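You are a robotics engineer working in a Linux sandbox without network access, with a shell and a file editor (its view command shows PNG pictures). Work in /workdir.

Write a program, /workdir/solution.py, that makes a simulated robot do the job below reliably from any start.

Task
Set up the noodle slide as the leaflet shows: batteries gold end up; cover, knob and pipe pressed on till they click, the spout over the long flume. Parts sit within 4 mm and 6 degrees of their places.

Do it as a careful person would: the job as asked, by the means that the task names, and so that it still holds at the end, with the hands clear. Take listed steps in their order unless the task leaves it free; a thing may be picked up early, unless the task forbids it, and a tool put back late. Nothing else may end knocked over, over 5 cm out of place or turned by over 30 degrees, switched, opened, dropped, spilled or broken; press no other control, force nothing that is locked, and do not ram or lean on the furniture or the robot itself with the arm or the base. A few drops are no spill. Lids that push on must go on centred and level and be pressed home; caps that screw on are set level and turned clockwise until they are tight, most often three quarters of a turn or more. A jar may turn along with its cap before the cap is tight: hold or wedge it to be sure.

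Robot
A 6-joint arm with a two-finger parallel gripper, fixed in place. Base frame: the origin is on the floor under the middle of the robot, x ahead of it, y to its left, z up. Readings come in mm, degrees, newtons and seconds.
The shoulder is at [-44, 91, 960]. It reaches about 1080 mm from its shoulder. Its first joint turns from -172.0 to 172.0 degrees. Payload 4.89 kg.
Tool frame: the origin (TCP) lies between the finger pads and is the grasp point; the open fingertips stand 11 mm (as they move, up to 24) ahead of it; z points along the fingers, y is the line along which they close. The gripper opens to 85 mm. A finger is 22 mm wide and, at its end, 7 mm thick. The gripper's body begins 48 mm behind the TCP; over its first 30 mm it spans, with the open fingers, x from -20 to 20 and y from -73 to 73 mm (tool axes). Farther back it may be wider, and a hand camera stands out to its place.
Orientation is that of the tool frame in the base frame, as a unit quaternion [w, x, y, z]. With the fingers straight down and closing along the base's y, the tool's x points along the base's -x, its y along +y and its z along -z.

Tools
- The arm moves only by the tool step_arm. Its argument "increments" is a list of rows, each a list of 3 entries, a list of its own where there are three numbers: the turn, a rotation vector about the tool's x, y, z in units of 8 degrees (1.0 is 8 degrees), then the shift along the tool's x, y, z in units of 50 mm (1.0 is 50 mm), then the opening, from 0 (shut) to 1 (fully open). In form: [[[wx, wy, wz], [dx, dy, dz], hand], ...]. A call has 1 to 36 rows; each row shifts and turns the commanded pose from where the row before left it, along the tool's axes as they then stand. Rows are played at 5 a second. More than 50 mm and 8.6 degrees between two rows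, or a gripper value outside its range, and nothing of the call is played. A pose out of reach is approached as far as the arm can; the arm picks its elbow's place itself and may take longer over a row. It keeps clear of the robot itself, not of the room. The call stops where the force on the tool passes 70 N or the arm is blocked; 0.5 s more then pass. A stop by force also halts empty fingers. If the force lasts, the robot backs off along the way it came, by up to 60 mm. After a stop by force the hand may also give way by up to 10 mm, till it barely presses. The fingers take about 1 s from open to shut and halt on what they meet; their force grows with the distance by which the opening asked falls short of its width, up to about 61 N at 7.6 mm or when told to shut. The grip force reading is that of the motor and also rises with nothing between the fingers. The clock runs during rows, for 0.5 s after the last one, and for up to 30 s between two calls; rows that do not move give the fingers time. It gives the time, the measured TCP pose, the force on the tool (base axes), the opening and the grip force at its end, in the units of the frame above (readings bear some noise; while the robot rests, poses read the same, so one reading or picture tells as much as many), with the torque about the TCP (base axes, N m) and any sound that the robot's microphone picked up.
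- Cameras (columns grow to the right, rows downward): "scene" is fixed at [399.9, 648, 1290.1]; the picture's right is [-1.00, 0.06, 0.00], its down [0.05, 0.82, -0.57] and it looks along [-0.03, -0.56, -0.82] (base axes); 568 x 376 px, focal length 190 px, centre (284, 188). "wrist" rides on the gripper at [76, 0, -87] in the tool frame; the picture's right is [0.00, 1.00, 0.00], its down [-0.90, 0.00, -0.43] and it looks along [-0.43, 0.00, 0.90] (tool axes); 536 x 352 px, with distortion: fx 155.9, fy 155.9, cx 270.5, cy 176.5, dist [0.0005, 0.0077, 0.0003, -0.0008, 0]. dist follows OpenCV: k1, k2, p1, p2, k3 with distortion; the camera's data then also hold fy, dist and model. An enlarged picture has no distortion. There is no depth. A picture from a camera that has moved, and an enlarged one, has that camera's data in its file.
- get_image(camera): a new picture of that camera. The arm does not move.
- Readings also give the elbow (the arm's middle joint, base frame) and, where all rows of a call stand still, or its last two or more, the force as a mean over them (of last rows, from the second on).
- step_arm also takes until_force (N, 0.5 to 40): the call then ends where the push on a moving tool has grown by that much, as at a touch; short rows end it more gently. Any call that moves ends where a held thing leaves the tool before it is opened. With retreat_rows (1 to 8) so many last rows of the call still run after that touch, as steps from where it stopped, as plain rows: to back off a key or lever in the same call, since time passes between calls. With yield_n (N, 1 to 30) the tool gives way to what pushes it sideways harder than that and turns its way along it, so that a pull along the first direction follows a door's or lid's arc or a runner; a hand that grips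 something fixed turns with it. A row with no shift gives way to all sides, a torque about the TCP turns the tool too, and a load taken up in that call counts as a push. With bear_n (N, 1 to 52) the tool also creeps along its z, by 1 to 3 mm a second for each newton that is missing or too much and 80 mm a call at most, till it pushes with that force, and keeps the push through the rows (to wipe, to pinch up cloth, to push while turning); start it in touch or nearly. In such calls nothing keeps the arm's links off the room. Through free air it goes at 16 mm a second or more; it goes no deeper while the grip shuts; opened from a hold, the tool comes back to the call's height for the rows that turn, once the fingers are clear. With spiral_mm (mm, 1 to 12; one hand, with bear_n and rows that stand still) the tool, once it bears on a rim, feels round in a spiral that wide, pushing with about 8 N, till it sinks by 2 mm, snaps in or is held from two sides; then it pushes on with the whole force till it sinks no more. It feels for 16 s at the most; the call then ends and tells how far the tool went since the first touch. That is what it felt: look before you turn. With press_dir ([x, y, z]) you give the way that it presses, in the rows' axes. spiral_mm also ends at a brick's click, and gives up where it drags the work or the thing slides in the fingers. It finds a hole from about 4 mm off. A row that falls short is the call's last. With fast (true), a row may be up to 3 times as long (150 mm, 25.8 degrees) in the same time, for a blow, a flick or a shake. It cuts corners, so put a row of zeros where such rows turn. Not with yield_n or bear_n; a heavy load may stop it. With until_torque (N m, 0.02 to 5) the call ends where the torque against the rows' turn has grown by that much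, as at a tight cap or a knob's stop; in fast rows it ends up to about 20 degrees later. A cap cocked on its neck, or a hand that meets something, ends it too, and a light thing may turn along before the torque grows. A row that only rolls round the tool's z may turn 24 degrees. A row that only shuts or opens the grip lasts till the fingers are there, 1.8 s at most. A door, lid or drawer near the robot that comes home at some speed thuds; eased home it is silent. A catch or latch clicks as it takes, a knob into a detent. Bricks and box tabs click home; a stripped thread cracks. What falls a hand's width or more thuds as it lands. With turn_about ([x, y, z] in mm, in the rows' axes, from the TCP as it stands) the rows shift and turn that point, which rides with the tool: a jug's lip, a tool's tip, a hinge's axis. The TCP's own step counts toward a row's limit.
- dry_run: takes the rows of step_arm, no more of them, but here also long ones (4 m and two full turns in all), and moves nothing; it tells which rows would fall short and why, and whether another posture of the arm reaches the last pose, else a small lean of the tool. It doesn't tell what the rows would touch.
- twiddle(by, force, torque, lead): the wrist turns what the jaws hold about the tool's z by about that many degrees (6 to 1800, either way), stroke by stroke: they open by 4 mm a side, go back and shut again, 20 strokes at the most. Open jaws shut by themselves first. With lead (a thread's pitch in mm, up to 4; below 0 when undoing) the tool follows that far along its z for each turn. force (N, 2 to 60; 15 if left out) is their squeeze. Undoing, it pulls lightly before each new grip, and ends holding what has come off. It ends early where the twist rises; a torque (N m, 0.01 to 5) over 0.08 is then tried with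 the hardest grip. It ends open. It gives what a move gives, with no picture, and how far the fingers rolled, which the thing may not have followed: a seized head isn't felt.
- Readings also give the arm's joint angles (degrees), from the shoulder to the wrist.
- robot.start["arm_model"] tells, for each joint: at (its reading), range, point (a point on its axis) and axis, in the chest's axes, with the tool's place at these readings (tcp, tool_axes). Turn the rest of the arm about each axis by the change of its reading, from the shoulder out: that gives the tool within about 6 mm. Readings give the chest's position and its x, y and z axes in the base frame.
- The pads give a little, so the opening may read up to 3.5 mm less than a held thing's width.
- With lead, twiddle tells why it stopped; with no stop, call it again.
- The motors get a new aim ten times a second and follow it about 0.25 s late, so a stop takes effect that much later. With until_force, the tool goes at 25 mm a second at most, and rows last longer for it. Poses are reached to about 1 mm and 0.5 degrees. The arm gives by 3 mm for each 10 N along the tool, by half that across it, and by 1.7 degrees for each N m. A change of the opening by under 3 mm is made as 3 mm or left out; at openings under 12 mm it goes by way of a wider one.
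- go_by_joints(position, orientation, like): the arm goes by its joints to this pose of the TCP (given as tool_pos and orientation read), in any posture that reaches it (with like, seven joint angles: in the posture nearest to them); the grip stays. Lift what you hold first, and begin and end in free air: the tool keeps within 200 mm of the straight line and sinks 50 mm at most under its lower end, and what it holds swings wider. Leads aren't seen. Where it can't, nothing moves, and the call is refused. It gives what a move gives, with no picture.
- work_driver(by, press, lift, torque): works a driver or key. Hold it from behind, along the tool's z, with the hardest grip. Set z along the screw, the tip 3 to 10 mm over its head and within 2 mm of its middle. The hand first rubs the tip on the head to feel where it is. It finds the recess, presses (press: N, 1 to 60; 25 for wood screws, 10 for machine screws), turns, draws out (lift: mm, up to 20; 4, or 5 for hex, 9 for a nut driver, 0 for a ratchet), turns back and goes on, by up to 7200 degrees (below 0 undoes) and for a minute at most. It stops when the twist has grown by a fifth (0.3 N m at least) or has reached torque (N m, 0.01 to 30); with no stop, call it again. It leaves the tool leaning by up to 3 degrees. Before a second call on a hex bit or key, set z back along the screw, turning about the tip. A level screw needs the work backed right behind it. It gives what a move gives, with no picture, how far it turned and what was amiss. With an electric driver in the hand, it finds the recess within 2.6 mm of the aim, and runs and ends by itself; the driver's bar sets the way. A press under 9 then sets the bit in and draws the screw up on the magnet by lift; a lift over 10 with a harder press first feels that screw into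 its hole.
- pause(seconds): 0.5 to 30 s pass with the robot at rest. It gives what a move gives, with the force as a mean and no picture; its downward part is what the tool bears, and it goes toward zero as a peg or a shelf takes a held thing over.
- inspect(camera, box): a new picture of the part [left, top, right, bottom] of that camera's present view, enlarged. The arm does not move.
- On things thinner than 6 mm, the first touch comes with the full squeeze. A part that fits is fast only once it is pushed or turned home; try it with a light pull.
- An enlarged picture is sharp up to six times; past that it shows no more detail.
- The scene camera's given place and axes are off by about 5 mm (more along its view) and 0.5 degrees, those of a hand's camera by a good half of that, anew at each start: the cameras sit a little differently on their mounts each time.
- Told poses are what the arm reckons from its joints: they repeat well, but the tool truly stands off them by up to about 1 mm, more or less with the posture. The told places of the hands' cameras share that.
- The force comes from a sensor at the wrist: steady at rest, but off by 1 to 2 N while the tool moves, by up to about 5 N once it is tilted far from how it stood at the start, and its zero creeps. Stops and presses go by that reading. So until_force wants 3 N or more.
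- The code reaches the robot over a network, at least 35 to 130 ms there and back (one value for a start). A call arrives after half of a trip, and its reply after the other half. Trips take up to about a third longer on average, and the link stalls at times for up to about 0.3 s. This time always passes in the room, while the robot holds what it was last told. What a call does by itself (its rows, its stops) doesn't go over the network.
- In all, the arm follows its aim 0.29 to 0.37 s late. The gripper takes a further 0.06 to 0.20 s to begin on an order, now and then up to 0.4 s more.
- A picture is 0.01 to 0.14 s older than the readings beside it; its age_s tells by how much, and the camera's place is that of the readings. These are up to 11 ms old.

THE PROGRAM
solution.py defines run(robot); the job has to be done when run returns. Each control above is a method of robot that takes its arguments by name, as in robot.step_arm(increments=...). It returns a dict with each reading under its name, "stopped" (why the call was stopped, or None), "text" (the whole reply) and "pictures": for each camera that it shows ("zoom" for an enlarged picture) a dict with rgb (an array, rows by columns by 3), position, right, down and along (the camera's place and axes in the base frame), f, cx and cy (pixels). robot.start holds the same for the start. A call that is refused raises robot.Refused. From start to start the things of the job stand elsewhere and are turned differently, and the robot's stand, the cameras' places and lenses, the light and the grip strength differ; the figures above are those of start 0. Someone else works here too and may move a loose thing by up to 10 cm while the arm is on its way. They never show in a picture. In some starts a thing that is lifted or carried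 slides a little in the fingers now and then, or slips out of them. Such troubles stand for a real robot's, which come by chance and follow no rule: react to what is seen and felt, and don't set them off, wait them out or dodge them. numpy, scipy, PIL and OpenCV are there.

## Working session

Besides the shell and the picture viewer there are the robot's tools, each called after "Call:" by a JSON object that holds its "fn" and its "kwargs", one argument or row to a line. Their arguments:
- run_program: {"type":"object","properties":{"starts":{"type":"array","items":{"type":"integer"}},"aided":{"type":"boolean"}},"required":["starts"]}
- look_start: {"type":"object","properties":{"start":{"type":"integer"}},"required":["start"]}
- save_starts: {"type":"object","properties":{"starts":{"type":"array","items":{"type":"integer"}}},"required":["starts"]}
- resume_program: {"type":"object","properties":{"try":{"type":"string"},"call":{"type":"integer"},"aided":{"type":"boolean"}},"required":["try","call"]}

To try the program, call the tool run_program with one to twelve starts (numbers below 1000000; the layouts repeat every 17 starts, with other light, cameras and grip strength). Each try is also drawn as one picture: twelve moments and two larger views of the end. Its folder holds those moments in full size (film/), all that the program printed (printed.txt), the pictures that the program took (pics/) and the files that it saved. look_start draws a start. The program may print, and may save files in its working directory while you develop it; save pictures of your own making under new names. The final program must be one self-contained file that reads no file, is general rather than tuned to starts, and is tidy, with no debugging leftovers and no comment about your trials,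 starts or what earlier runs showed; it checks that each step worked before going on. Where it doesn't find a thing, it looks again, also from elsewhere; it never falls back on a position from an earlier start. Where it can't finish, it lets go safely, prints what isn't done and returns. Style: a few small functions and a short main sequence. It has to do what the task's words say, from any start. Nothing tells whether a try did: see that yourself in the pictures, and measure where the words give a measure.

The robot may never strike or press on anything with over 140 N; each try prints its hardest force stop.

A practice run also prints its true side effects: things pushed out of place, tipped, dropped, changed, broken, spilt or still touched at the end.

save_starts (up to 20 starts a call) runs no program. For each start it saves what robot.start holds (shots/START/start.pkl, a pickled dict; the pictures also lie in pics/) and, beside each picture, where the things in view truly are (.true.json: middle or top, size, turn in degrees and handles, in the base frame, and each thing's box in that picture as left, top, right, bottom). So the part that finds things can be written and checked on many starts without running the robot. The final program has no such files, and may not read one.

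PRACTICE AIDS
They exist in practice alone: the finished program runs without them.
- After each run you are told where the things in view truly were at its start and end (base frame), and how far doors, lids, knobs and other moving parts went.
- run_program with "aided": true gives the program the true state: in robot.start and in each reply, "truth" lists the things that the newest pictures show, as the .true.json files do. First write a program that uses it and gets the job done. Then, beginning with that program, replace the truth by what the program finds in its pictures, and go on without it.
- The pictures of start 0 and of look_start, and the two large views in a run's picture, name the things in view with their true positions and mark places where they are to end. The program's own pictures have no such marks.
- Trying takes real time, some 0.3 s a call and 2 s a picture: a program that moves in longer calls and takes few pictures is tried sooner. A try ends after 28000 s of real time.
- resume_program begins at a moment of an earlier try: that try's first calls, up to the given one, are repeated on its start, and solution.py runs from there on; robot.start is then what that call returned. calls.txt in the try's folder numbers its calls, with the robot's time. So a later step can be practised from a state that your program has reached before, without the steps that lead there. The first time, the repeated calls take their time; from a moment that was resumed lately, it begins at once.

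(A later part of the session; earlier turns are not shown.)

```bash
cd /workdir; ls; ls dev; wc -l dev/p*.py; cat dev/mk.sh; cat dev/p1_space.py dev/p2_shapes.py
```

```text
__pycache__
dev
layouts.txt
m0.png
m1.png
pics
runs
shots
solution.py
start0
v.png
v2.png
cal.pkl
cal16.npy
collect.py
collect2.py
exp0.py
exp1.py
exp2.py
explib.py
meas.py
meas_base.py
meas_fl.py
meas_parts.py
meas_parts2.py
mk.sh
motion0.py
off.py
p1_space.py
p2_shapes.py
p3_arm.py
p4_vision.py
p5_search.py
p6_robot.py
p7_look.py
p8_job.py
sh.py
t_board.py
t_cal.py
t_leaf.py
t_search.py
t_show.py
util.py
z_debug.py
   91 dev/p1_space.py
  213 dev/p2_shapes.py
   91 dev/p3_arm.py
  227 dev/p4_vision.py
  128 dev/p5_search.py
  177 dev/p6_robot.py
  202 dev/p7_look.py
  281 dev/p8_job.py
 1410 total
cd /workdir; cat dev/p[0-9]_*.py > solution.py; [ "$1" = final ] || cat dev/z_debug.py >> solution.py; python3 -m py_compile solution.py && wc -l solution.py
"""Sets up the noodle slide in the leaflet's order.

Every part is found by fitting its model to the hand camera's pictures, taken with a grasp that suits both where it
lies and where it goes, measured again in the fingers, seated by feel, and looked at once more in its place.
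Lengths are in mm and angles in degrees. A pose is a 4 x 4 matrix in the robot's base frame.
"""
from dataclasses import dataclass
from functools import cache, cached_property
from itertools import product

import cv2
import numpy as np
from scipy import ndimage
from scipy.linalg import block_diag
from scipy.spatial.transform import Rotation

# ---------------------------------------------------------------- poses

UP = np.array([0., 0., 1.])


class Trouble(Exception):
    """A step didn't go as planned."""


def pose(at=(0, 0, 0), turn=(0, 0, 0)):
    """The pose with this place and this rotation vector."""
    T = np.eye(4)
    T[:3, :3], T[:3, 3] = cv2.Rodrigues(np.radians(np.array(turn, float)))[0], at
    return T


def spin(angle):
    return pose(turn=(0, 0, angle))


def pitch(angle):
    return pose(turn=(0, angle, 0))


def inverse(T):
    back = np.eye(4)
    back[:3, :3], back[:3, 3] = T[:3, :3].T, -T[:3, 3] @ T[:3, :3]
    return back


def apply(T, points):
    return np.asarray(points, float) @ T[:3, :3].T + T[:3, 3]


def shifted(T, by):
    moved = T.copy()
    moved[:3, 3] += by
    return moved


def turned(T, turn, about):
    return pose(about, turn) @ shifted(T, -np.asarray(about))


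def turn_of(T):
    return Rotation.from_matrix(T[:3, :3]).as_rotvec(degrees=True)


def length(v):
    return np.linalg.norm(v, axis=-1)


def angle_between(a, b):
    return np.degrees(np.arctan2(length(np.cross(a, b)), np.dot(a, b)))


def tilt_of(T):
    return angle_between(T[:3, 2], UP)


def turn_onto(a, b):
    """The shortest turn that brings direction a onto direction b."""
    axis = np.cross(a, b)
    return axis / max(length(axis), 1e-9) * angle_between(a, b)


def heading(v):
    return np.degrees(np.arctan2(v[1], v[0]))


def wrapped(angle):
    return (angle + 180) % 360 - 180


DOWN = pitch(180)


# ---------------------------------------------------------------- models of the parts

GREY, WHITE, RED, GOLD, TAN, LIME, GREEN, BLUE, WOOD = range(9)


@dataclass
class Piece:
    """A surface through rings of corners; it faces outward where the rings run anticlockwise and rise."""
    rings: np.ndarray
    colour: int

    @property
    def corners(self):
        return self.rings.reshape(-1, 3)

    @property
    def faces(self):
        rings, n = self.rings.shape[:2]
        a = np.arange((rings - 1) * n)
        b = a - a % n + (a + 1) % n
        return np.r_[np.c_[a, b, b + n], np.c_[a, b + n, a + n]]


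def lathe(colour, profile, at=np.eye(4), sides=24):
    """A round piece from its profile of (radius, height)."""
    a = np.arange(sides) * 2 * np.pi / sides
    rings = [np.c_[np.cos(a), np.sin(a), np.ones(sides)] * (max(r, .01), max(r, .01), z) for r, z in profile]
    return Piece(apply(at, rings), colour)


def oblong(colour, profile, at=np.eye(4)):
    """A four-sided piece from its profile of (half length, half width, height)."""
    signs = np.array([(-1, -1, 1), (1, -1, 1), (1, 1, 1), (-1, 1, 1)])
    return Piece(apply(at, [signs * (max(x, .01), max(y, .01), z) for x, y, z in profile]), colour)


def block(colour, x, y, z):
    half = (x[1] - x[0]) / 2, (y[1] - y[0]) / 2
    profile = [(0, 0, z[0]), (*half, z[0]), (*half, z[1]), (0, 0, z[1])]
    return oblong(colour, profile, pose((np.mean(x), np.mean(y), 0)))


def peg(colour, x, y, radius, foot, top, bevel=1.):
    profile = [(radius, foot), (radius, top - bevel), (radius - bevel, top), (0, top)]
    return lathe(colour, profile, pose((x, y, 0)), 16)


def ring(x, y, inner, outer):
    return lathe(WHITE, [(outer, 16), (outer, 19.6), (inner, 19.6), (inner, 16)], pose((x, y, 0)), 48)


def flume(colour, back, front, span):
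    """A sloping half pipe, closed at the back, on two sockets that are span apart."""
    a = np.linspace(0, np.pi, 11)
    arc = np.c_[-np.cos(a), -np.sin(a)]
    cuts = [(back, .01, .001), (back, 19, .001), (back + 4, 19, .001), (back + 4, 19, 16), (front, 19, 16),
            (front, 17.51, 17.49)]
    rings = [np.c_[np.full(22, x), np.r_[arc * outer, arc[::-1] * inner]] for x, outer, inner in cuts]
    feet = [lathe(colour, [(6.5, 0), (15, 0), (15, 14), (7, 30 - x * .105)], pose((x, 0, 0)), 20)
            for x in (-span / 2, span / 2)]
    return [Piece(apply(pose((0, 0, 48), (0, 6, 0)), rings), colour), *feet]


def pillar(colour, height):
    body = lathe(colour, [(7, 0), (12, 0), (12, height), (0, height)])
    return [body, peg(colour, 0, 0, 5, height, height + 11, 2)]


class Shape:
    """A rigid model. Its origin is the middle of its foot and its z axis points up when it stands."""

    def __init__(self, pieces):
        self.pieces = pieces
        starts = np.cumsum([0] + [len(p.corners) for p in pieces])
        self.corners = np.vstack([p.corners for p in pieces])
        self.faces = np.vstack([p.faces + start for p, start in zip(pieces, starts)])
        self.face_colours = np.concatenate([np.full(len(p.faces), p.colour) for p in pieces])
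        self.middle = (self.corners.min(0) + self.corners.max(0)) / 2
        self.radius = length(self.corners - self.middle).max()

    @cached_property
    def edges(self):
        """The edges that can show as lines: their ends, their two faces, and whether they are creases."""
        a, b, c = self.corners[self.faces].transpose(1, 0, 2)
        normals = np.cross(b - a, c - a)
        normals /= np.maximum(length(normals), 1e-12)[:, None]
        beside = {}
        for face, (i, j, k) in enumerate(self.faces.tolist()):
            for ends in ((i, j), (j, k), (k, i)):
                beside.setdefault(tuple(sorted(ends)), []).append(face)
        ends, sides = np.array(list(beside)), np.array([(f[0], f[-1]) for f in beside.values()])
        flatness = np.where(sides[:, 0] == sides[:, 1], 0, (normals[sides[:, 0]] * normals[sides[:, 1]]).sum(1))
        keep = (flatness < .9999) & (length(self.corners[ends[:, 0]] - self.corners[ends[:, 1]]) > .3)
        return ends[keep], sides[keep], flatness[keep] < .8

    @cached_property
    def skin(self):
        """Points all over the surface, about 3 mm apart."""
        points = []
        for a, b, c in self.corners[self.faces]:
            n = int(max(length(b - a), length(c - b), length(a - c)) / 2) + 1
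            u, v = np.array([(i, j) for i in range(n + 1) for j in range(n + 1 - i)]).T / n
            points.append(a + u[:, None] * (b - a) + v[:, None] * (c - a))
        points = np.vstack(points)
        return points[np.unique(np.round(points / 2.5), axis=0, return_index=True)[1]]


BOARD_THICKNESS, PLATE, HOUSING = 12, 16, 56
WELLS = [(-149.5, 26), (-118.5, 26)]
LIGHT_PEGS = [(46, 20.6), (108.4, 62.2)]
DARK_PEGS = [(-60, 75), (45, 75)]
CUP_RINGS = [(60, -72), (132, -72)]
BASIN_RING, SHAFT, OUTLET = (-40, -45), (140, 0), (-145, 78)

BOARD = Shape([block(WOOD, (-440, 440), (-165, 165), (-BOARD_THICKNESS, 0))])
LEAFLET = Shape([block(WHITE, (-214, 214), (0, 4), (-14, 292))])
BASE = Shape([block(GREY, (-170, 170), (-110, 110), (2, PLATE)), block(GREY, (-168, -100), (4, 104), (PLATE, HOUSING)),
              *[lathe(GREY, [(13.75, HOUSING), (0, HOUSING)], pose((*xy, 0))) for xy in WELLS],
              *[peg(LIME, *xy, 6, PLATE, 33, 1.5) for xy in LIGHT_PEGS],
              *[peg(GREEN, *xy, 6, PLATE, 33, 1.5) for xy in DARK_PEGS],
              peg(WHITE, *OUTLET, 6, HOUSING, 68), peg(WHITE, *SHAFT, 3, PLATE, 25.5, .7),
              ring(*BASIN_RING, 47.1, 51.1), *[ring(*xy, 24.1, 28.1) for xy in CUP_RINGS]])
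BATTERY = Shape([lathe(BLUE, [(0, 0), (13, 0), (13, 33)]), lathe(GOLD, [(13, 33), (13, 47.7), (0, 47.7)])])
KNOB = Shape([lathe(RED, [(0, 8), (3.8, 8), (3.8, 0), (13, 0), (13, 16), (11, 18), (0, 18)])])
COVER = Shape([oblong(WHITE, [(0, 0, 22.6), (30, 15, 22.6), (30, 15, 0), (33, 18, 0), (33, 18, 25.6), (0, 0, 25.6)])])
BASIN = Shape([lathe(TAN, [(0, 0), (45, 0), (45, 5.5), (60, 20), (60, 48), (57, 48), (57, 21), (42, 6), (0, 6)],
                     sides=40)])
STRAINER = Shape([lathe(WHITE, [(0, 0), (48.4, 0), (55, 21.6), (61.2, 21.6), (61.2, 24.5), (52.5, 24.5), (48.8, 2.4),
                                (0, 2.4)], sides=40), peg(WHITE, 0, 0, 8, 2.4, 36, 2)])
SHORT_PILLAR, TALL_PILLAR = Shape(pillar(LIME, 48)), Shape(pillar(GREEN, 105))
SHORT_FLUME, LONG_FLUME = Shape(flume(LIME, -84, 113, 75)), Shape(flume(GREEN, -106, 132, 105))
PIPE = Shape([lathe(GOLD, [(7, 0), (18, 0), (18, 12), (11, 12)]), lathe(GOLD, [(11, 12), (11, 150), (0, 150)]),
              lathe(GOLD, [(7, 10), (7, 53.5), (0, 53.5)], pose((0, 0, 142), (0, 95, 0)), 16)])
CUP = Shape([lathe(BLUE, [(0, 0), (23, 0), (28, 46), (26.7, 46)], sides=32),
             lathe(WHITE, [(26.7, 46), (25, 46), (20.5, 4), (0, 4)], sides=32)])


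# ---------------------------------------------------------------- the kinds of parts, and the leaflet's steps

ANY_TURN, HALF_TURNS, ONE_WAY = range(0, 360, 10), (0, 180), (0,)


@dataclass
class Pinch:
    """A place to grip: the fingers close along the frame's y and their tips pass its origin by depth."""
    frame: np.ndarray
    width: float
    depth: float
    cost: float = 0


def pinches(point, width, depth, turns=ANY_TURN, cost=0):
    return [Pinch(pose(point) @ spin(turn), width, depth, cost) for turn in turns]


def trough_pinches():
    return [pinch for x in (13, -20, 46, -50, 76)
            for pinch in pinches((x, 0, 44 - .105 * x), 38, 12, HALF_TURNS, abs(x - 13) / 12)]


@dataclass(eq=False)
class Kind:
    """Spins are the turns about z that leave a part the same, lies are the (tilt, roll) at which it may rest, and
    lead is how far it goes down into its seat."""
    name: str
    shape: Shape
    colours: tuple
    spins: tuple
    lies: list
    pinches: list
    lead: float
    clicks: bool = False
    squeeze: float = 10


ROUND_LIES = [(0, 0), (20, 0), (90, 0), (180, 0)]
FLUME_LIES = [(0, 0), (95, 90), (95, -90), (180, 0)]
KINDS = {kind.name: kind for kind in [
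    Kind("basin", BASIN, (TAN,), ANY_TURN, [(0, 0), (180, 0)],
         [Pinch(spin(turn) @ p.frame, 3, 12) for turn in ANY_TURN for p in pinches((0, 58.5, 40), 3, 12, HALF_TURNS)], 4),
    Kind("strainer", STRAINER, (WHITE,), ANY_TURN, [(0, 0), (170, 0)], pinches((0, 0, 26), 16, 12), 25),
    Kind("long flume", LONG_FLUME, (GREEN,), ONE_WAY, FLUME_LIES, trough_pinches(), 11),
    Kind("short flume", SHORT_FLUME, (LIME,), ONE_WAY, FLUME_LIES, trough_pinches(), 11),
    Kind("pipe", PIPE, (GOLD,), ONE_WAY, [(0, 0), *product([90], range(0, 360, 30))],
         [p for z in (125, 100, 75, 50) for p in pinches((0, 0, z), 22, 8, cost=(125 - z) / 60)], 12, clicks=True),
    Kind("tall pillar", TALL_PILLAR, (GREEN,), ANY_TURN, [(0, 0), (90, 0)],
         pinches((0, 0, 90), 24, 10) + pinches((0, 0, 60), 24, 10, cost=1), 17),
    Kind("short pillar", SHORT_PILLAR, (LIME,), ANY_TURN, [(0, 0), (90, 0)], pinches((0, 0, 38), 24, 10), 17),
    Kind("battery", BATTERY, (GOLD, BLUE), ANY_TURN, ROUND_LIES, pinches((0, 0, 40), 26, 5), 30),
    Kind("cup", CUP, (BLUE,), ANY_TURN, ROUND_LIES, pinches((0, 0, 42), 56, 12), 4, squeeze=6),
    Kind("knob", KNOB, (RED,), ANY_TURN, ROUND_LIES, pinches((0, 0, 11), 26, 6), 10, clicks=True),
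    Kind("cover", COVER, (WHITE,), HALF_TURNS, [(0, 0), *product([20], (0, 45, 90, 135)), (90, 0), (90, 90), (180, 0)],
         pinches((0, 0, 16), 36, 8, HALF_TURNS) + pinches((0, 0, 16), 66, 8, (90, 270), 2), 20, clicks=True)]}


def flume_seat(pegs, height):
    closed, opened = np.array(pegs)
    return pose((*(closed + opened) / 2, PLATE + height)) @ spin(heading(opened - closed))


STEPS = [*[("battery", pose((*xy, 26))) for xy in WELLS],
         ("cover", pose((*np.mean(WELLS, 0), HOUSING))),
         ("knob", pose((*SHAFT, PLATE))),
         ("basin", pose((*BASIN_RING, PLATE))),
         ("strainer", pose((*BASIN_RING, 42))),
         *[("short pillar", pose((*xy, PLATE))) for xy in LIGHT_PEGS],
         *[("tall pillar", pose((*xy, PLATE))) for xy in DARK_PEGS],
         ("short flume", flume_seat(LIGHT_PEGS[::-1], 48)),
         ("long flume", flume_seat(DARK_PEGS, 105)),
         ("pipe", pose((*OUTLET, HOUSING))),
         *[("cup", pose((*xy, PLATE))) for xy in CUP_RINGS]]
```

```bash
cd /workdir; cat dev/p3_arm.py dev/p4_vision.py dev/p5_search.py
```

```text
# ---------------------------------------------------------------- the arm's shape and reach

FULL_OPENING = 85.
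CAMERA = pose((76, 0, -87)) @ pitch(-25.5) @ spin(90)
WAIST, SIDE_STEP, ARM_SPAN, WRIST_STEP, HAND_LENGTH = np.array([60., 0., 960.]), 134., 817., 100., 242.


def fingertip(opening):
    """How far the fingertips stand ahead of the TCP."""
    return 24 - 57.15 * (1 - np.sqrt(1 - (opening / 114.3 - .105) ** 2))


def finger_boxes(opening):
    """Boxes round the fingers and their links, as (low corner, high corner) in the tool's frame."""
    y, z = opening / 2, fingertip(opening)
    wide = max(y + 32, 70)
    one = np.array([[(-11, y, z - 38), (11, y + 7.5, z)],
                    [(-9, y + 7, z - 40), (9, y + 14.5, z - 5)],
                    [(-14, y + 1, z - 56), (14, y + 22, z - 32)],
                    [(-19, y - 4, z - 58), (19, y + 33, z - 39)],
                    [(-19, y, -48), (19, (y + 33 + wide) / 2, z - 52)],
                    [(-20, 0, -90), (20, wide + 2, -48)]])
    return np.r_[one, np.sort(one * (1, -1, 1), axis=1)]


def hand_boxes(opening):
    """Boxes round the whole hand with its camera."""
    body = [[(-57, -24, -125), (0, 24, -76)], [(0, -16, -125), (100, 16, -76)], [(-40, -40, -290), (40, 40, -86)]]
    return np.r_[finger_boxes(opening), body]


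def box_corners(boxes):
    return np.array([list(product(*box.T)) for box in boxes])


def wrist(tool):
    """For a pose of the tool: the wrist's three joints, the direction of the arm's pitch axes, and the roll."""
    centre = tool[:3, 3] - HAND_LENGTH * tool[:3, 2]
    out = centre - WAIST
    waist = np.arctan2(out[1], out[0]) - np.arcsin(min(1, SIDE_STEP / length(out[:2])))
    side = np.array([-np.sin(waist), np.cos(waist), 0])
    back = np.cross(side, tool[:3, 2])
    back /= length(back)
    joints = np.array([centre, centre + WRIST_STEP * back, centre + WRIST_STEP * back - SIDE_STEP * side])
    return joints, side, heading((back @ tool[:3, 0], -back @ tool[:3, 1]))


def roll_of(tool):
    return wrist(tool)[2]


def lean_of(tool):
    return np.degrees(np.arccos(np.clip(-tool[..., 2, 2], -1, 1)))


def reachable(tool, spare=12):
    joints, side, roll = wrist(tool)
    inboard = length(joints[:, :2] - WAIST[:2]).min()
    return (length(joints[2] - WAIST) < ARM_SPAN - spare and inboard > 180 + spare and abs(roll) < 172 - spare
            and abs(side @ tool[:3, 2]) < .85 - spare / 200)


def within_reach(tool):
    """The pose, shifted toward the robot or away from it as far as the arm needs."""
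    outward = spin(heading(tool[:3, 3] - WAIST))[:3, 0]
    nearest_first = (shifted(tool, outward * shift) for shift in sorted(range(-300, 301, 10), key=abs))
    return next((T for T in nearest_first if reachable(T, 4)), tool)


def backed(tool, distance):
    return tool @ pose((0, 0, -distance))


def lean_and_yaw(tool):
    """The tool's orientation as a lean from straight down and a yaw that doesn't pass the last joint's stop."""
    lean = turn_onto(-UP, tool[:3, 2])
    yaw = heading(-(pose(turn=-lean) @ tool)[:3, 0])
    _, side, roll = wrist(tool)
    expected = heading(side) - 90 - roll
    return lean, expected + wrapped(yaw - expected)


def way(start, end, stride=30., swing=6.):
    """Poses along the straight way between two poses of the tool."""
    (lean0, yaw0), (lean1, yaw1) = lean_and_yaw(start), lean_and_yaw(end)
    shift = end[:3, 3] - start[:3, 3]
    steps = int(max(length(shift) / stride, (length(lean1 - lean0) + abs(yaw1 - yaw0)) / swing)) + 1
    return [pose(start[:3, 3] + s * shift, lean0 + s * (lean1 - lean0)) @ spin(yaw0 + s * (yaw1 - yaw0)) @ DOWN
            for s in np.arange(1, steps + 1) / steps]


# ---------------------------------------------------------------- pictures

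def ramp(x, zero, one):
    return np.clip((x - zero) / (one - zero), 0, 1)


def colour_chances(rgb):
    """For each pixel, how well it suits each colour, from 0 to 1."""
    hue, sat, value = cv2.split(cv2.cvtColor(rgb / 255, cv2.COLOR_RGB2HSV))

    def hued(low, high, soft):
        return ramp(abs(wrapped(hue - (low + high) / 2)), (high - low) / 2 + soft, (high - low) / 2) * ramp(value, .03, .08)

    plain = ramp(sat, .26, .16)
    return np.stack([plain, plain * ramp(value, .3, .75), hued(-10, 9, 5) * ramp(sat, .4, .55),
                     hued(38, 54, 6) * ramp(sat, .25, .5), hued(38, 54, 6) * ramp(sat, .15, .25),
                     hued(63, 88, 8) * ramp(sat, .15, .3), hued(102, 145, 12) * ramp(sat, .15, .3),
                     hued(210, 245, 12) * ramp(sat, .2, .35), hued(14, 30, 6) * ramp(sat, .12, .25)])


def colour_cast(rgb):
    """The tint of the picture's grey and white things."""
    pixels = rgb.reshape(-1, 3).astype(np.float32)
    top = pixels.max(1)
    plain = pixels[(pixels.min(1) > .75 * top) & (top > 80) & (top < 245)]
    return np.median(plain / plain.mean(1, keepdims=True), 0) if len(plain) > 1000 else np.ones(3, np.float32)


class View:
    """An enlarged picture of the hand's camera, with the hand as it stood."""

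    def __init__(self, picture, tool, opening, mount, cast):
        self.rgb = cv2.GaussianBlur(picture["rgb"].astype(np.float32), (0, 0), .7)
        self.colours = colour_chances(self.rgb / cast)
        self.focal, self.centre = picture["f"], np.array([picture["cx"], picture["cy"]]) - .5
        self.size = np.array(self.rgb.shape[1::-1])
        axes = np.array([picture["right"], picture["down"], picture["along"]]).T
        self.told = pose(picture["position"], Rotation.from_matrix(axes).as_rotvec(degrees=True))
        self.camera = self.told @ mount
        self.tool = tool
        fingers = Shape([block(GREY, *box.T) for box in finger_boxes(opening)])
        self.fingers = apply(tool, fingers.corners)[fingers.faces]
        self.free = np.ones(self.rgb.shape[:2], np.float32)
        for box in box_corners(finger_boxes(opening)):
            cv2.fillConvexPoly(self.free, cv2.convexHull(self.project(apply(tool, box))[0].astype(np.int32)), 0)

    def project(self, points):
        local = apply(inverse(self.camera), points)
        depth = np.maximum(local[..., 2], 1)
        return local[..., :2] / depth[..., None] * self.focal + self.centre, depth

    def shows(self, pixels, margin=0):
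        return ((pixels >= margin) & (pixels <= self.size - 1 - margin)).all(-1)

    def scale(self, point):
        """Pixels to a mm at this point."""
        return self.focal / self.project(point)[1]

    def on_plane(self, image, corner, counts, grain):
        """An image of this view as it falls on a plane; rows run along the corner's x and columns along its y."""
        lens = np.array([[self.focal, 0, self.centre[0]], [0, self.focal, self.centre[1]], [0, 0, 1]])
        warp = lens @ (inverse(self.camera) @ corner)[:3, [1, 0, 3]] * (grain, grain, 1)
        return cv2.warpPerspective(image, warp, (counts[1], counts[0]), flags=cv2.INTER_LINEAR | cv2.WARP_INVERSE_MAP)


def sample(image, pixels):
    """The image's values at these pixels; 0 outside it."""
    flat = np.asarray(pixels, np.float32).reshape(-1, 2)
    grid = np.pad(flat, ((0, -len(flat) % 256 or 256), (0, 0))).reshape(-1, 256, 2)
    values = cv2.remap(image, grid, None, cv2.INTER_LINEAR).reshape(-1, *image.shape[2:])
    return values[:len(flat)].reshape(*pixels.shape[:-1], *image.shape[2:])


# ---------------------------------------------------------------- fitting a model to the edges in pictures

def cross2(a, b):
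    return a[..., 0] * b[..., 1] - a[..., 1] * b[..., 0]


def hidden(view, points, triangles):
    """Which of the points lie behind one of the triangles."""
    if not len(points):
        return np.zeros(0, bool)
    pixels, depth = view.project(points)
    corners, away = view.project(triangles)
    area = cross2(corners[:, 1] - corners[:, 0], corners[:, 2] - corners[:, 0])
    near = (area < -.05) & (away.min(1) > 5) & (away.min(1) < depth.max())
    near &= (corners.max(1) > pixels.min(0)).all(1) & (corners.min(1) < pixels.max(0)).all(1)
    a, b = corners[near][:, [1, 2, 0]], corners[near][:, [2, 0, 1]]
    lines = np.stack([a[..., 1] - b[..., 1], b[..., 0] - a[..., 0], cross2(a, b)]) / area[near, None]
    spots = np.c_[pixels, np.ones(len(pixels))].astype(np.float32)
    share = [spots @ lines[..., k].astype(np.float32) for k in range(3)]
    nearness = spots @ (lines / away[near]).sum(2).astype(np.float32)
    covered = np.minimum(np.minimum(share[0], share[1]), share[2]) >= 0
    return (covered & (nearness > 1 / np.maximum(depth[:, None] - .8, .1))).any(1)


@dataclass
class Outline:
    """Points on the lines that a model shows in a view."""
    points: np.ndarray
    normals: np.ndarray
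    colours: np.ndarray
    is_border: np.ndarray
    spacing: float


def outline(shape, T, view, screens, count=220):
    """The model's visible lines, with the points in the model's frame. Screens are triangles that may hide it."""
    corners = apply(T, shape.corners)
    pixels = view.project(corners)[0]
    faces = pixels[shape.faces]
    facing = cross2(faces[:, 1] - faces[:, 0], faces[:, 2] - faces[:, 0]) < 0
    ends, sides, crease = shape.edges
    border = facing[sides[:, 0]] != facing[sides[:, 1]]
    drawn = np.flatnonzero(border | crease & facing[sides].any(1))
    inside = np.clip(pixels, 0, view.size)
    spans = length(inside[ends[drawn, 1]] - inside[ends[drawn, 0]])
    spans = np.where(spans > 0, length(pixels[ends[drawn, 1]] - pixels[ends[drawn, 0]]), 0).clip(1e-6, 1500)
    spacing = max(3, spans.sum() / count)
    marks = np.arange(1, spans.sum(), spacing)
    which = np.searchsorted(np.cumsum(spans), marks)
    share, edge = ((np.cumsum(spans)[which] - marks) / spans[which])[:, None], drawn[which]
    points = shape.corners[ends[edge, 0]] * share + shape.corners[ends[edge, 1]] * (1 - share)
    seen = view.shows(view.project(apply(T, points))[0], 4)
    seen[seen] = ~hidden(view, apply(T, points[seen]), np.r_[corners[shape.faces], view.fingers, screens])
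    points, edge = points[seen], edge[seen]
    along = pixels[ends[edge, 1]] - pixels[ends[edge, 0]]
    face = np.where(facing[sides[edge, 0]], sides[edge, 0], sides[edge, 1])
    normals = along[:, ::-1] * (1, -1) / length(along)[:, None]
    normals *= np.where(((pixels[ends[edge, 0]] - faces[face].mean(1)) * normals).sum(1) < 0, -1, 1)[:, None]
    return Outline(points, normals, shape.face_colours[face], border[edge], spacing)


def nearest_edges(view, lines, pixels, reach):
    """For each outline point: how far along its normal the picture has a fitting edge, and how sure that is."""
    steps = np.arange(-int(reach) - 3, int(reach) + 3.1, .5)
    probes = pixels[:, None] + steps[:, None] * lines.normals[:, None]
    aside = (lines.normals[:, ::-1] * (1.5, -1.5))[:, None]
    profile = sum(sample(view.rgb, probes + k * aside) for k in (-1, 0, 1)) / 3
    slope = length(profile[:, 2:] - profile[:, :-2]) / (profile[:, 1:-1].max(2) + 60) * 200
    own = np.zeros(probes.shape[:2])
    for colour in np.unique(lines.colours):
        own[lines.colours == colour] = sample(view.colours[colour], probes[lines.colours == colour])
    before, peak, after = slope[:, 2:-4], slope[:, 3:-3], slope[:, 4:-2]
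    within, beyond = own[:, :-8], own[:, 8:]
    suits = (.1 + .9 * within) * np.where(lines.is_border[:, None], 1 - .6 * beyond, .6)
    sure = ramp(peak, 1.5, 8) * (peak >= before) * (peak >= after) * view.shows(probes[:, 4:-4], 2)
    best = np.argmax(sure * suits * peak ** .25 * np.exp(-(steps[4:-4] / reach) ** 2), 1)
    row = np.arange(len(pixels))
    a, b, c = before[row, best], peak[row, best], after[row, best]
    offset = steps[4:-4][best] + np.clip((a - c) / np.minimum(a - 2 * b + c, -1e-6), -1, 1) / 4
    return offset, sure[row, best] * (.2 + .8 * within[row, best])


def edge_terms(shape, T, view, lines, reach):
    """The gaps between outline and edges in mm, their weights, and how they change with the model's pose and the
    camera's. The model turns about its middle."""
    points = apply(T, lines.points)
    pixels, depth = view.project(points)
    scale = view.focal / depth
    offset, weight = nearest_edges(view, lines, pixels, max(2, reach * scale.mean()))
    across = np.c_[lines.normals, -((pixels - view.centre) * lines.normals).sum(1) / view.focal]
    pull = across @ view.camera[:3, :3].T
    by_model = np.c_[pull, np.radians(np.cross(points - apply(T, shape.middle), pull))]
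    by_camera = -np.c_[across, np.radians(np.cross(apply(inverse(view.camera), points), across))]
    return offset / scale, weight, np.c_[by_model, by_camera], 1 / scale


NO_SCREENS = np.zeros((0, 3, 3))
FREE, LEVEL, STANDING = (20, 20, 20, 20, 20, 20), (30, 30, 30, .01, .01, 20), (20, 20, .01, .01, .01, 20)


def fit(shape, T, views, screens, reach=6, slack=FREE, axes=np.eye(3), calibrate=False):
    """Moves the model onto the edges in the views. Slack tells how far it's expected to shift along the axes and
    to turn about them. With calibrate, the camera's place on the hand is adjusted as well."""
    start = T
    spread = np.r_[slack, np.array([8, 8, 8, 1, 1, 1]) * (1 if calibrate else 1e-6)]
    frames = block_diag(axes, axes, np.eye(6))
    stiffness = frames @ np.diag(spread ** -2) @ frames.T
    for turn, span in enumerate(np.geomspace(reach, .8, 4 + int(reach / 1.5))):
        if turn % 2 == 0:
            outlines = [(view, outline(shape, T, view, screens)) for view in views]
        terms = [edge_terms(shape, T, view, lines, span) for view, lines in outlines if len(lines.points)]
        if not terms:
            break
        gap, weight, change, grain = (np.concatenate(column) for column in zip(*terms))
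        gone = np.r_[apply(T, shape.middle) - apply(start, shape.middle), turn_of(T @ inverse(start)), np.zeros(6)]
        step = np.zeros(12)
        for _ in range(5):
            trust = weight / (1 + ((gap - change @ step) / (.25 * span + .3 * grain)) ** 2) / (.6 + 2 * grain) ** 2
            step = np.linalg.solve(change.T @ (change * trust[:, None]) + stiffness,
                                   change.T @ (trust * gap) - stiffness @ gone)
        T = shifted(turned(T, step[3:6], apply(T, shape.middle)), step[:3])
        for view in views if calibrate else ():
            view.camera = view.camera @ pose(step[6:9], step[9:])
    return T


@dataclass
class Match:
    """How well a model suits the views at a pose: the share of its visible lines that lie on edges of the right
    colour, and the length of those lines in mm a view."""
    pose: np.ndarray
    share: float
    seen: float

    @property
    def worth(self):
        return (self.share - .3) * self.seen ** .5


def match(shape, T, views, screens):
    found = seen = 0
    for view in views:
        lines = outline(shape, T, view, screens)
        if len(lines.points):
            gap, weight, _, grain = edge_terms(shape, T, view, lines, 1)
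            found += lines.spacing * grain @ (weight * ramp(abs(gap), .5 + 1.2 * grain, .3 + .5 * grain))
            seen += lines.spacing * grain.sum()
    return Match(T, found / max(seen, 1), seen / max(len(views), 1))


def fitted(shape, T, views, screens, *options):
    return match(shape, fit(shape, T, views, screens, *options), views, screens)


# ---------------------------------------------------------------- searching

GRAIN = 5.


def match_flat(views, image_of, around, reach, pattern, half, yaws, grain):
    """Where a pattern, given as a function of x and y, suits the level plane through a point: for each yaw the best
    score and pose, best first."""
    corner, counts = pose(around - (reach + half, reach + half, 0)), [int(2 * (reach + half) / grain)] * 2
    seen = sum(view.on_plane(np.dstack([image_of(view) * view.free, view.free]), corner, counts, grain) for view in views)
    image = seen[..., 0] / (seen[..., 1] + .01)
    steps = np.arange(-half, half + .1, grain)
    patch = np.stack(np.meshgrid(steps, steps, [0.], indexing="ij"), -1)[:, :, 0]
    found = []
    for yaw in yaws:
        template = pattern(*apply(spin(-yaw), patch)[..., :2].transpose(2, 0, 1)).astype(np.float32)
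        scores = cv2.matchTemplate(image, template / template.clip(0).sum(), cv2.TM_CCORR)
        at = np.array(np.unravel_index(scores.argmax(), scores.shape)) * grain - reach
        found.append((scores.max(), pose(around + (*at, 0)) @ spin(yaw)))
    return sorted(found, key=lambda entry: -entry[0])


def ring_pattern(x, y):
    rings = [(BASIN_RING, 49), (CUP_RINGS[0], 26), (CUP_RINGS[1], 26)]
    off = np.min([abs(np.hypot(x - cx, y - cy) - radius) for (cx, cy), radius in rings], 0)
    return np.exp(-(off / 4) ** 2) - np.exp(-(off / 12) ** 2) / 3


def board_pattern(x, y):
    outside = np.maximum(abs(x) - 440, abs(y) - 165)
    return -np.sign(outside) * (abs(outside) < 25)


def search_base(views, around, reach):
    """Poses at which the base's three white rings suit the views, best first."""
    found = [entry for rise in (0, -20, 20)
             for entry in match_flat(views, lambda view: view.rgb.min(2) / 255, around + UP * (20 + rise), reach,
                                     ring_pattern, 200, range(0, 360, 3), 2.5)[:3]]
    return [shifted(T, (0, 0, -19.6)) for _, T in sorted(found, key=lambda entry: -entry[0])]


def search_board(views, base):
    """The pose of the board under the base, with its y pointing away from the robot."""
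    _, T = match_flat(views, lambda view: view.colours[WOOD], base[:3, 3], 300, board_pattern, 500,
                      range(-130, -50, 2), 5)[0]
    return T


@cache
def attitudes(kind):
    """For each way in which a part may lie: the turn, points of each of its colours and points beside it, all
    taken from its middle, and the height of that middle over what it rests on."""
    skins = [Shape([p for p in kind.shape.pieces if p.colour == colour]).skin for colour in kind.colours]
    middle, some = kind.shape.skin.mean(0), np.random.default_rng(0).permutation
    found = []
    for tilt, roll in kind.lies:
        lie = pitch(tilt) @ spin(roll)
        skin = apply(lie, kind.shape.skin - middle)
        footprint = np.ones((80, 80), bool)
        footprint[tuple(np.round(skin[:, :2] / 4 + 40).astype(int).T)] = False
        away = ndimage.distance_transform_edt(footprint) * 4
        beside = (some(np.argwhere((away > 6) & (away < 12)))[:40] - 40) * 4
        beside = np.c_[beside, np.full(len(beside), np.quantile(skin[:, 2], .7))]
        own = [apply(lie, some(points)[:60 // len(skins)] - middle) for points in skins]
        turns = 1 if kind.spins == ANY_TURN and tilt % 180 == 0 else int(np.clip(kind.shape.radius / 2.5, 18, 45))
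        for yaw in np.arange(turns) * 360 / turns:
            found.append((spin(yaw) @ lie @ pose(-middle), [apply(spin(yaw), points) for points in own],
                          apply(spin(yaw), beside), -np.quantile(skin[:, 2], .15), tilt > 0))
    return found


def colour_shares(views, colours, corner, counts, known):
    """For each colour and each cell of a grid: the share of the views that show this colour there. What the known
    triangles cover isn't counted."""
    total = np.zeros((*counts, len(colours) + 1), np.float32)
    for view in views:
        free = np.ones_like(view.free)
        for triangle in view.project(known)[0].round().astype(np.int32):
            cv2.fillConvexPoly(free, triangle, 0)
        free = cv2.erode(free, np.ones((5, 5))) * view.free
        image = np.dstack([*(view.colours[list(colours)] * free), free])
        for layer in range(counts[2]):
            total[:, :, layer] += view.on_plane(image, corner @ pose(UP * layer * GRAIN), counts, GRAIN)
    return np.moveaxis(total[..., :-1] / np.maximum(total[..., -1:] + .3, 2), -1, 0)


def guesses(kind, views, corner, size, known, count=12):
    """Poses at which a part's colours suit the views, within a box that stands on the table."""
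    pad = int(kind.shape.radius / GRAIN) + 8
    shares = colour_shares(views, kind.colours, corner, (np.array(size) / GRAIN).astype(int), known)
    shares = np.pad(shares, [(0, 0), (pad, pad), (pad, pad), (pad, pad)])
    either = shares.sum(0)
    strides = np.array([either.shape[1] * either.shape[2], either.shape[2], 1])
    nearby = ndimage.uniform_filter(either, 3)
    cells = np.random.default_rng(0).permutation(np.argwhere(nearby > .45 * nearby.max()))
    heights, scores, poses = (cells[:, 2] - pad) * GRAIN, [], []

    def mean_at(grid, anchors, points):
        return grid.ravel()[(anchors @ strides)[:, None] + np.round(points / GRAIN).astype(int) @ strides].mean(1)

    for turn, own, beside, height, is_tipped in attitudes(kind):
        anchors = cells[(heights > height - 3) & (heights < height + 60)][:6000]
        score = sum(mean_at(grid, anchors, points) for grid, points in zip(shares, own)) / len(own)
        score -= mean_at(either, anchors, beside) + .02 * is_tipped
        score -= .004 * np.maximum((anchors[:, 2] - pad) * GRAIN - height - 28, 0)
        for best in np.argsort(-score)[:30]:
            scores.append(score[best])
            poses.append(corner @ shifted(turn, (anchors[best] - pad) * GRAIN))
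    return distinct(kind.shape, np.array(poses), np.array(scores), count) if poses else []


def distinct(shape, poses, scores, count):
    """The best poses that differ clearly from each other."""
    marks = poses[:, :3] @ np.c_[shape.skin[::len(shape.skin) // 8], np.ones(len(shape.skin))[::len(shape.skin) // 8]].T
    left, chosen = scores > .4 * scores.max(), []
    while left.any() and len(chosen) < count:
        best = np.flatnonzero(left)[scores[left].argmax()]
        chosen.append(poses[best])
        left &= np.linalg.norm(marks - marks[best], axis=1).mean(1) > 10 + .15 * shape.radius
    return chosen


def best_views(views, point, count=4):
    """The views that show a point largest."""
    showing = [view for view in views if sample(view.free, view.project(point)[0][None])[0] > .5]
    return sorted(showing, key=lambda view: -view.scale(point))[:count]
```

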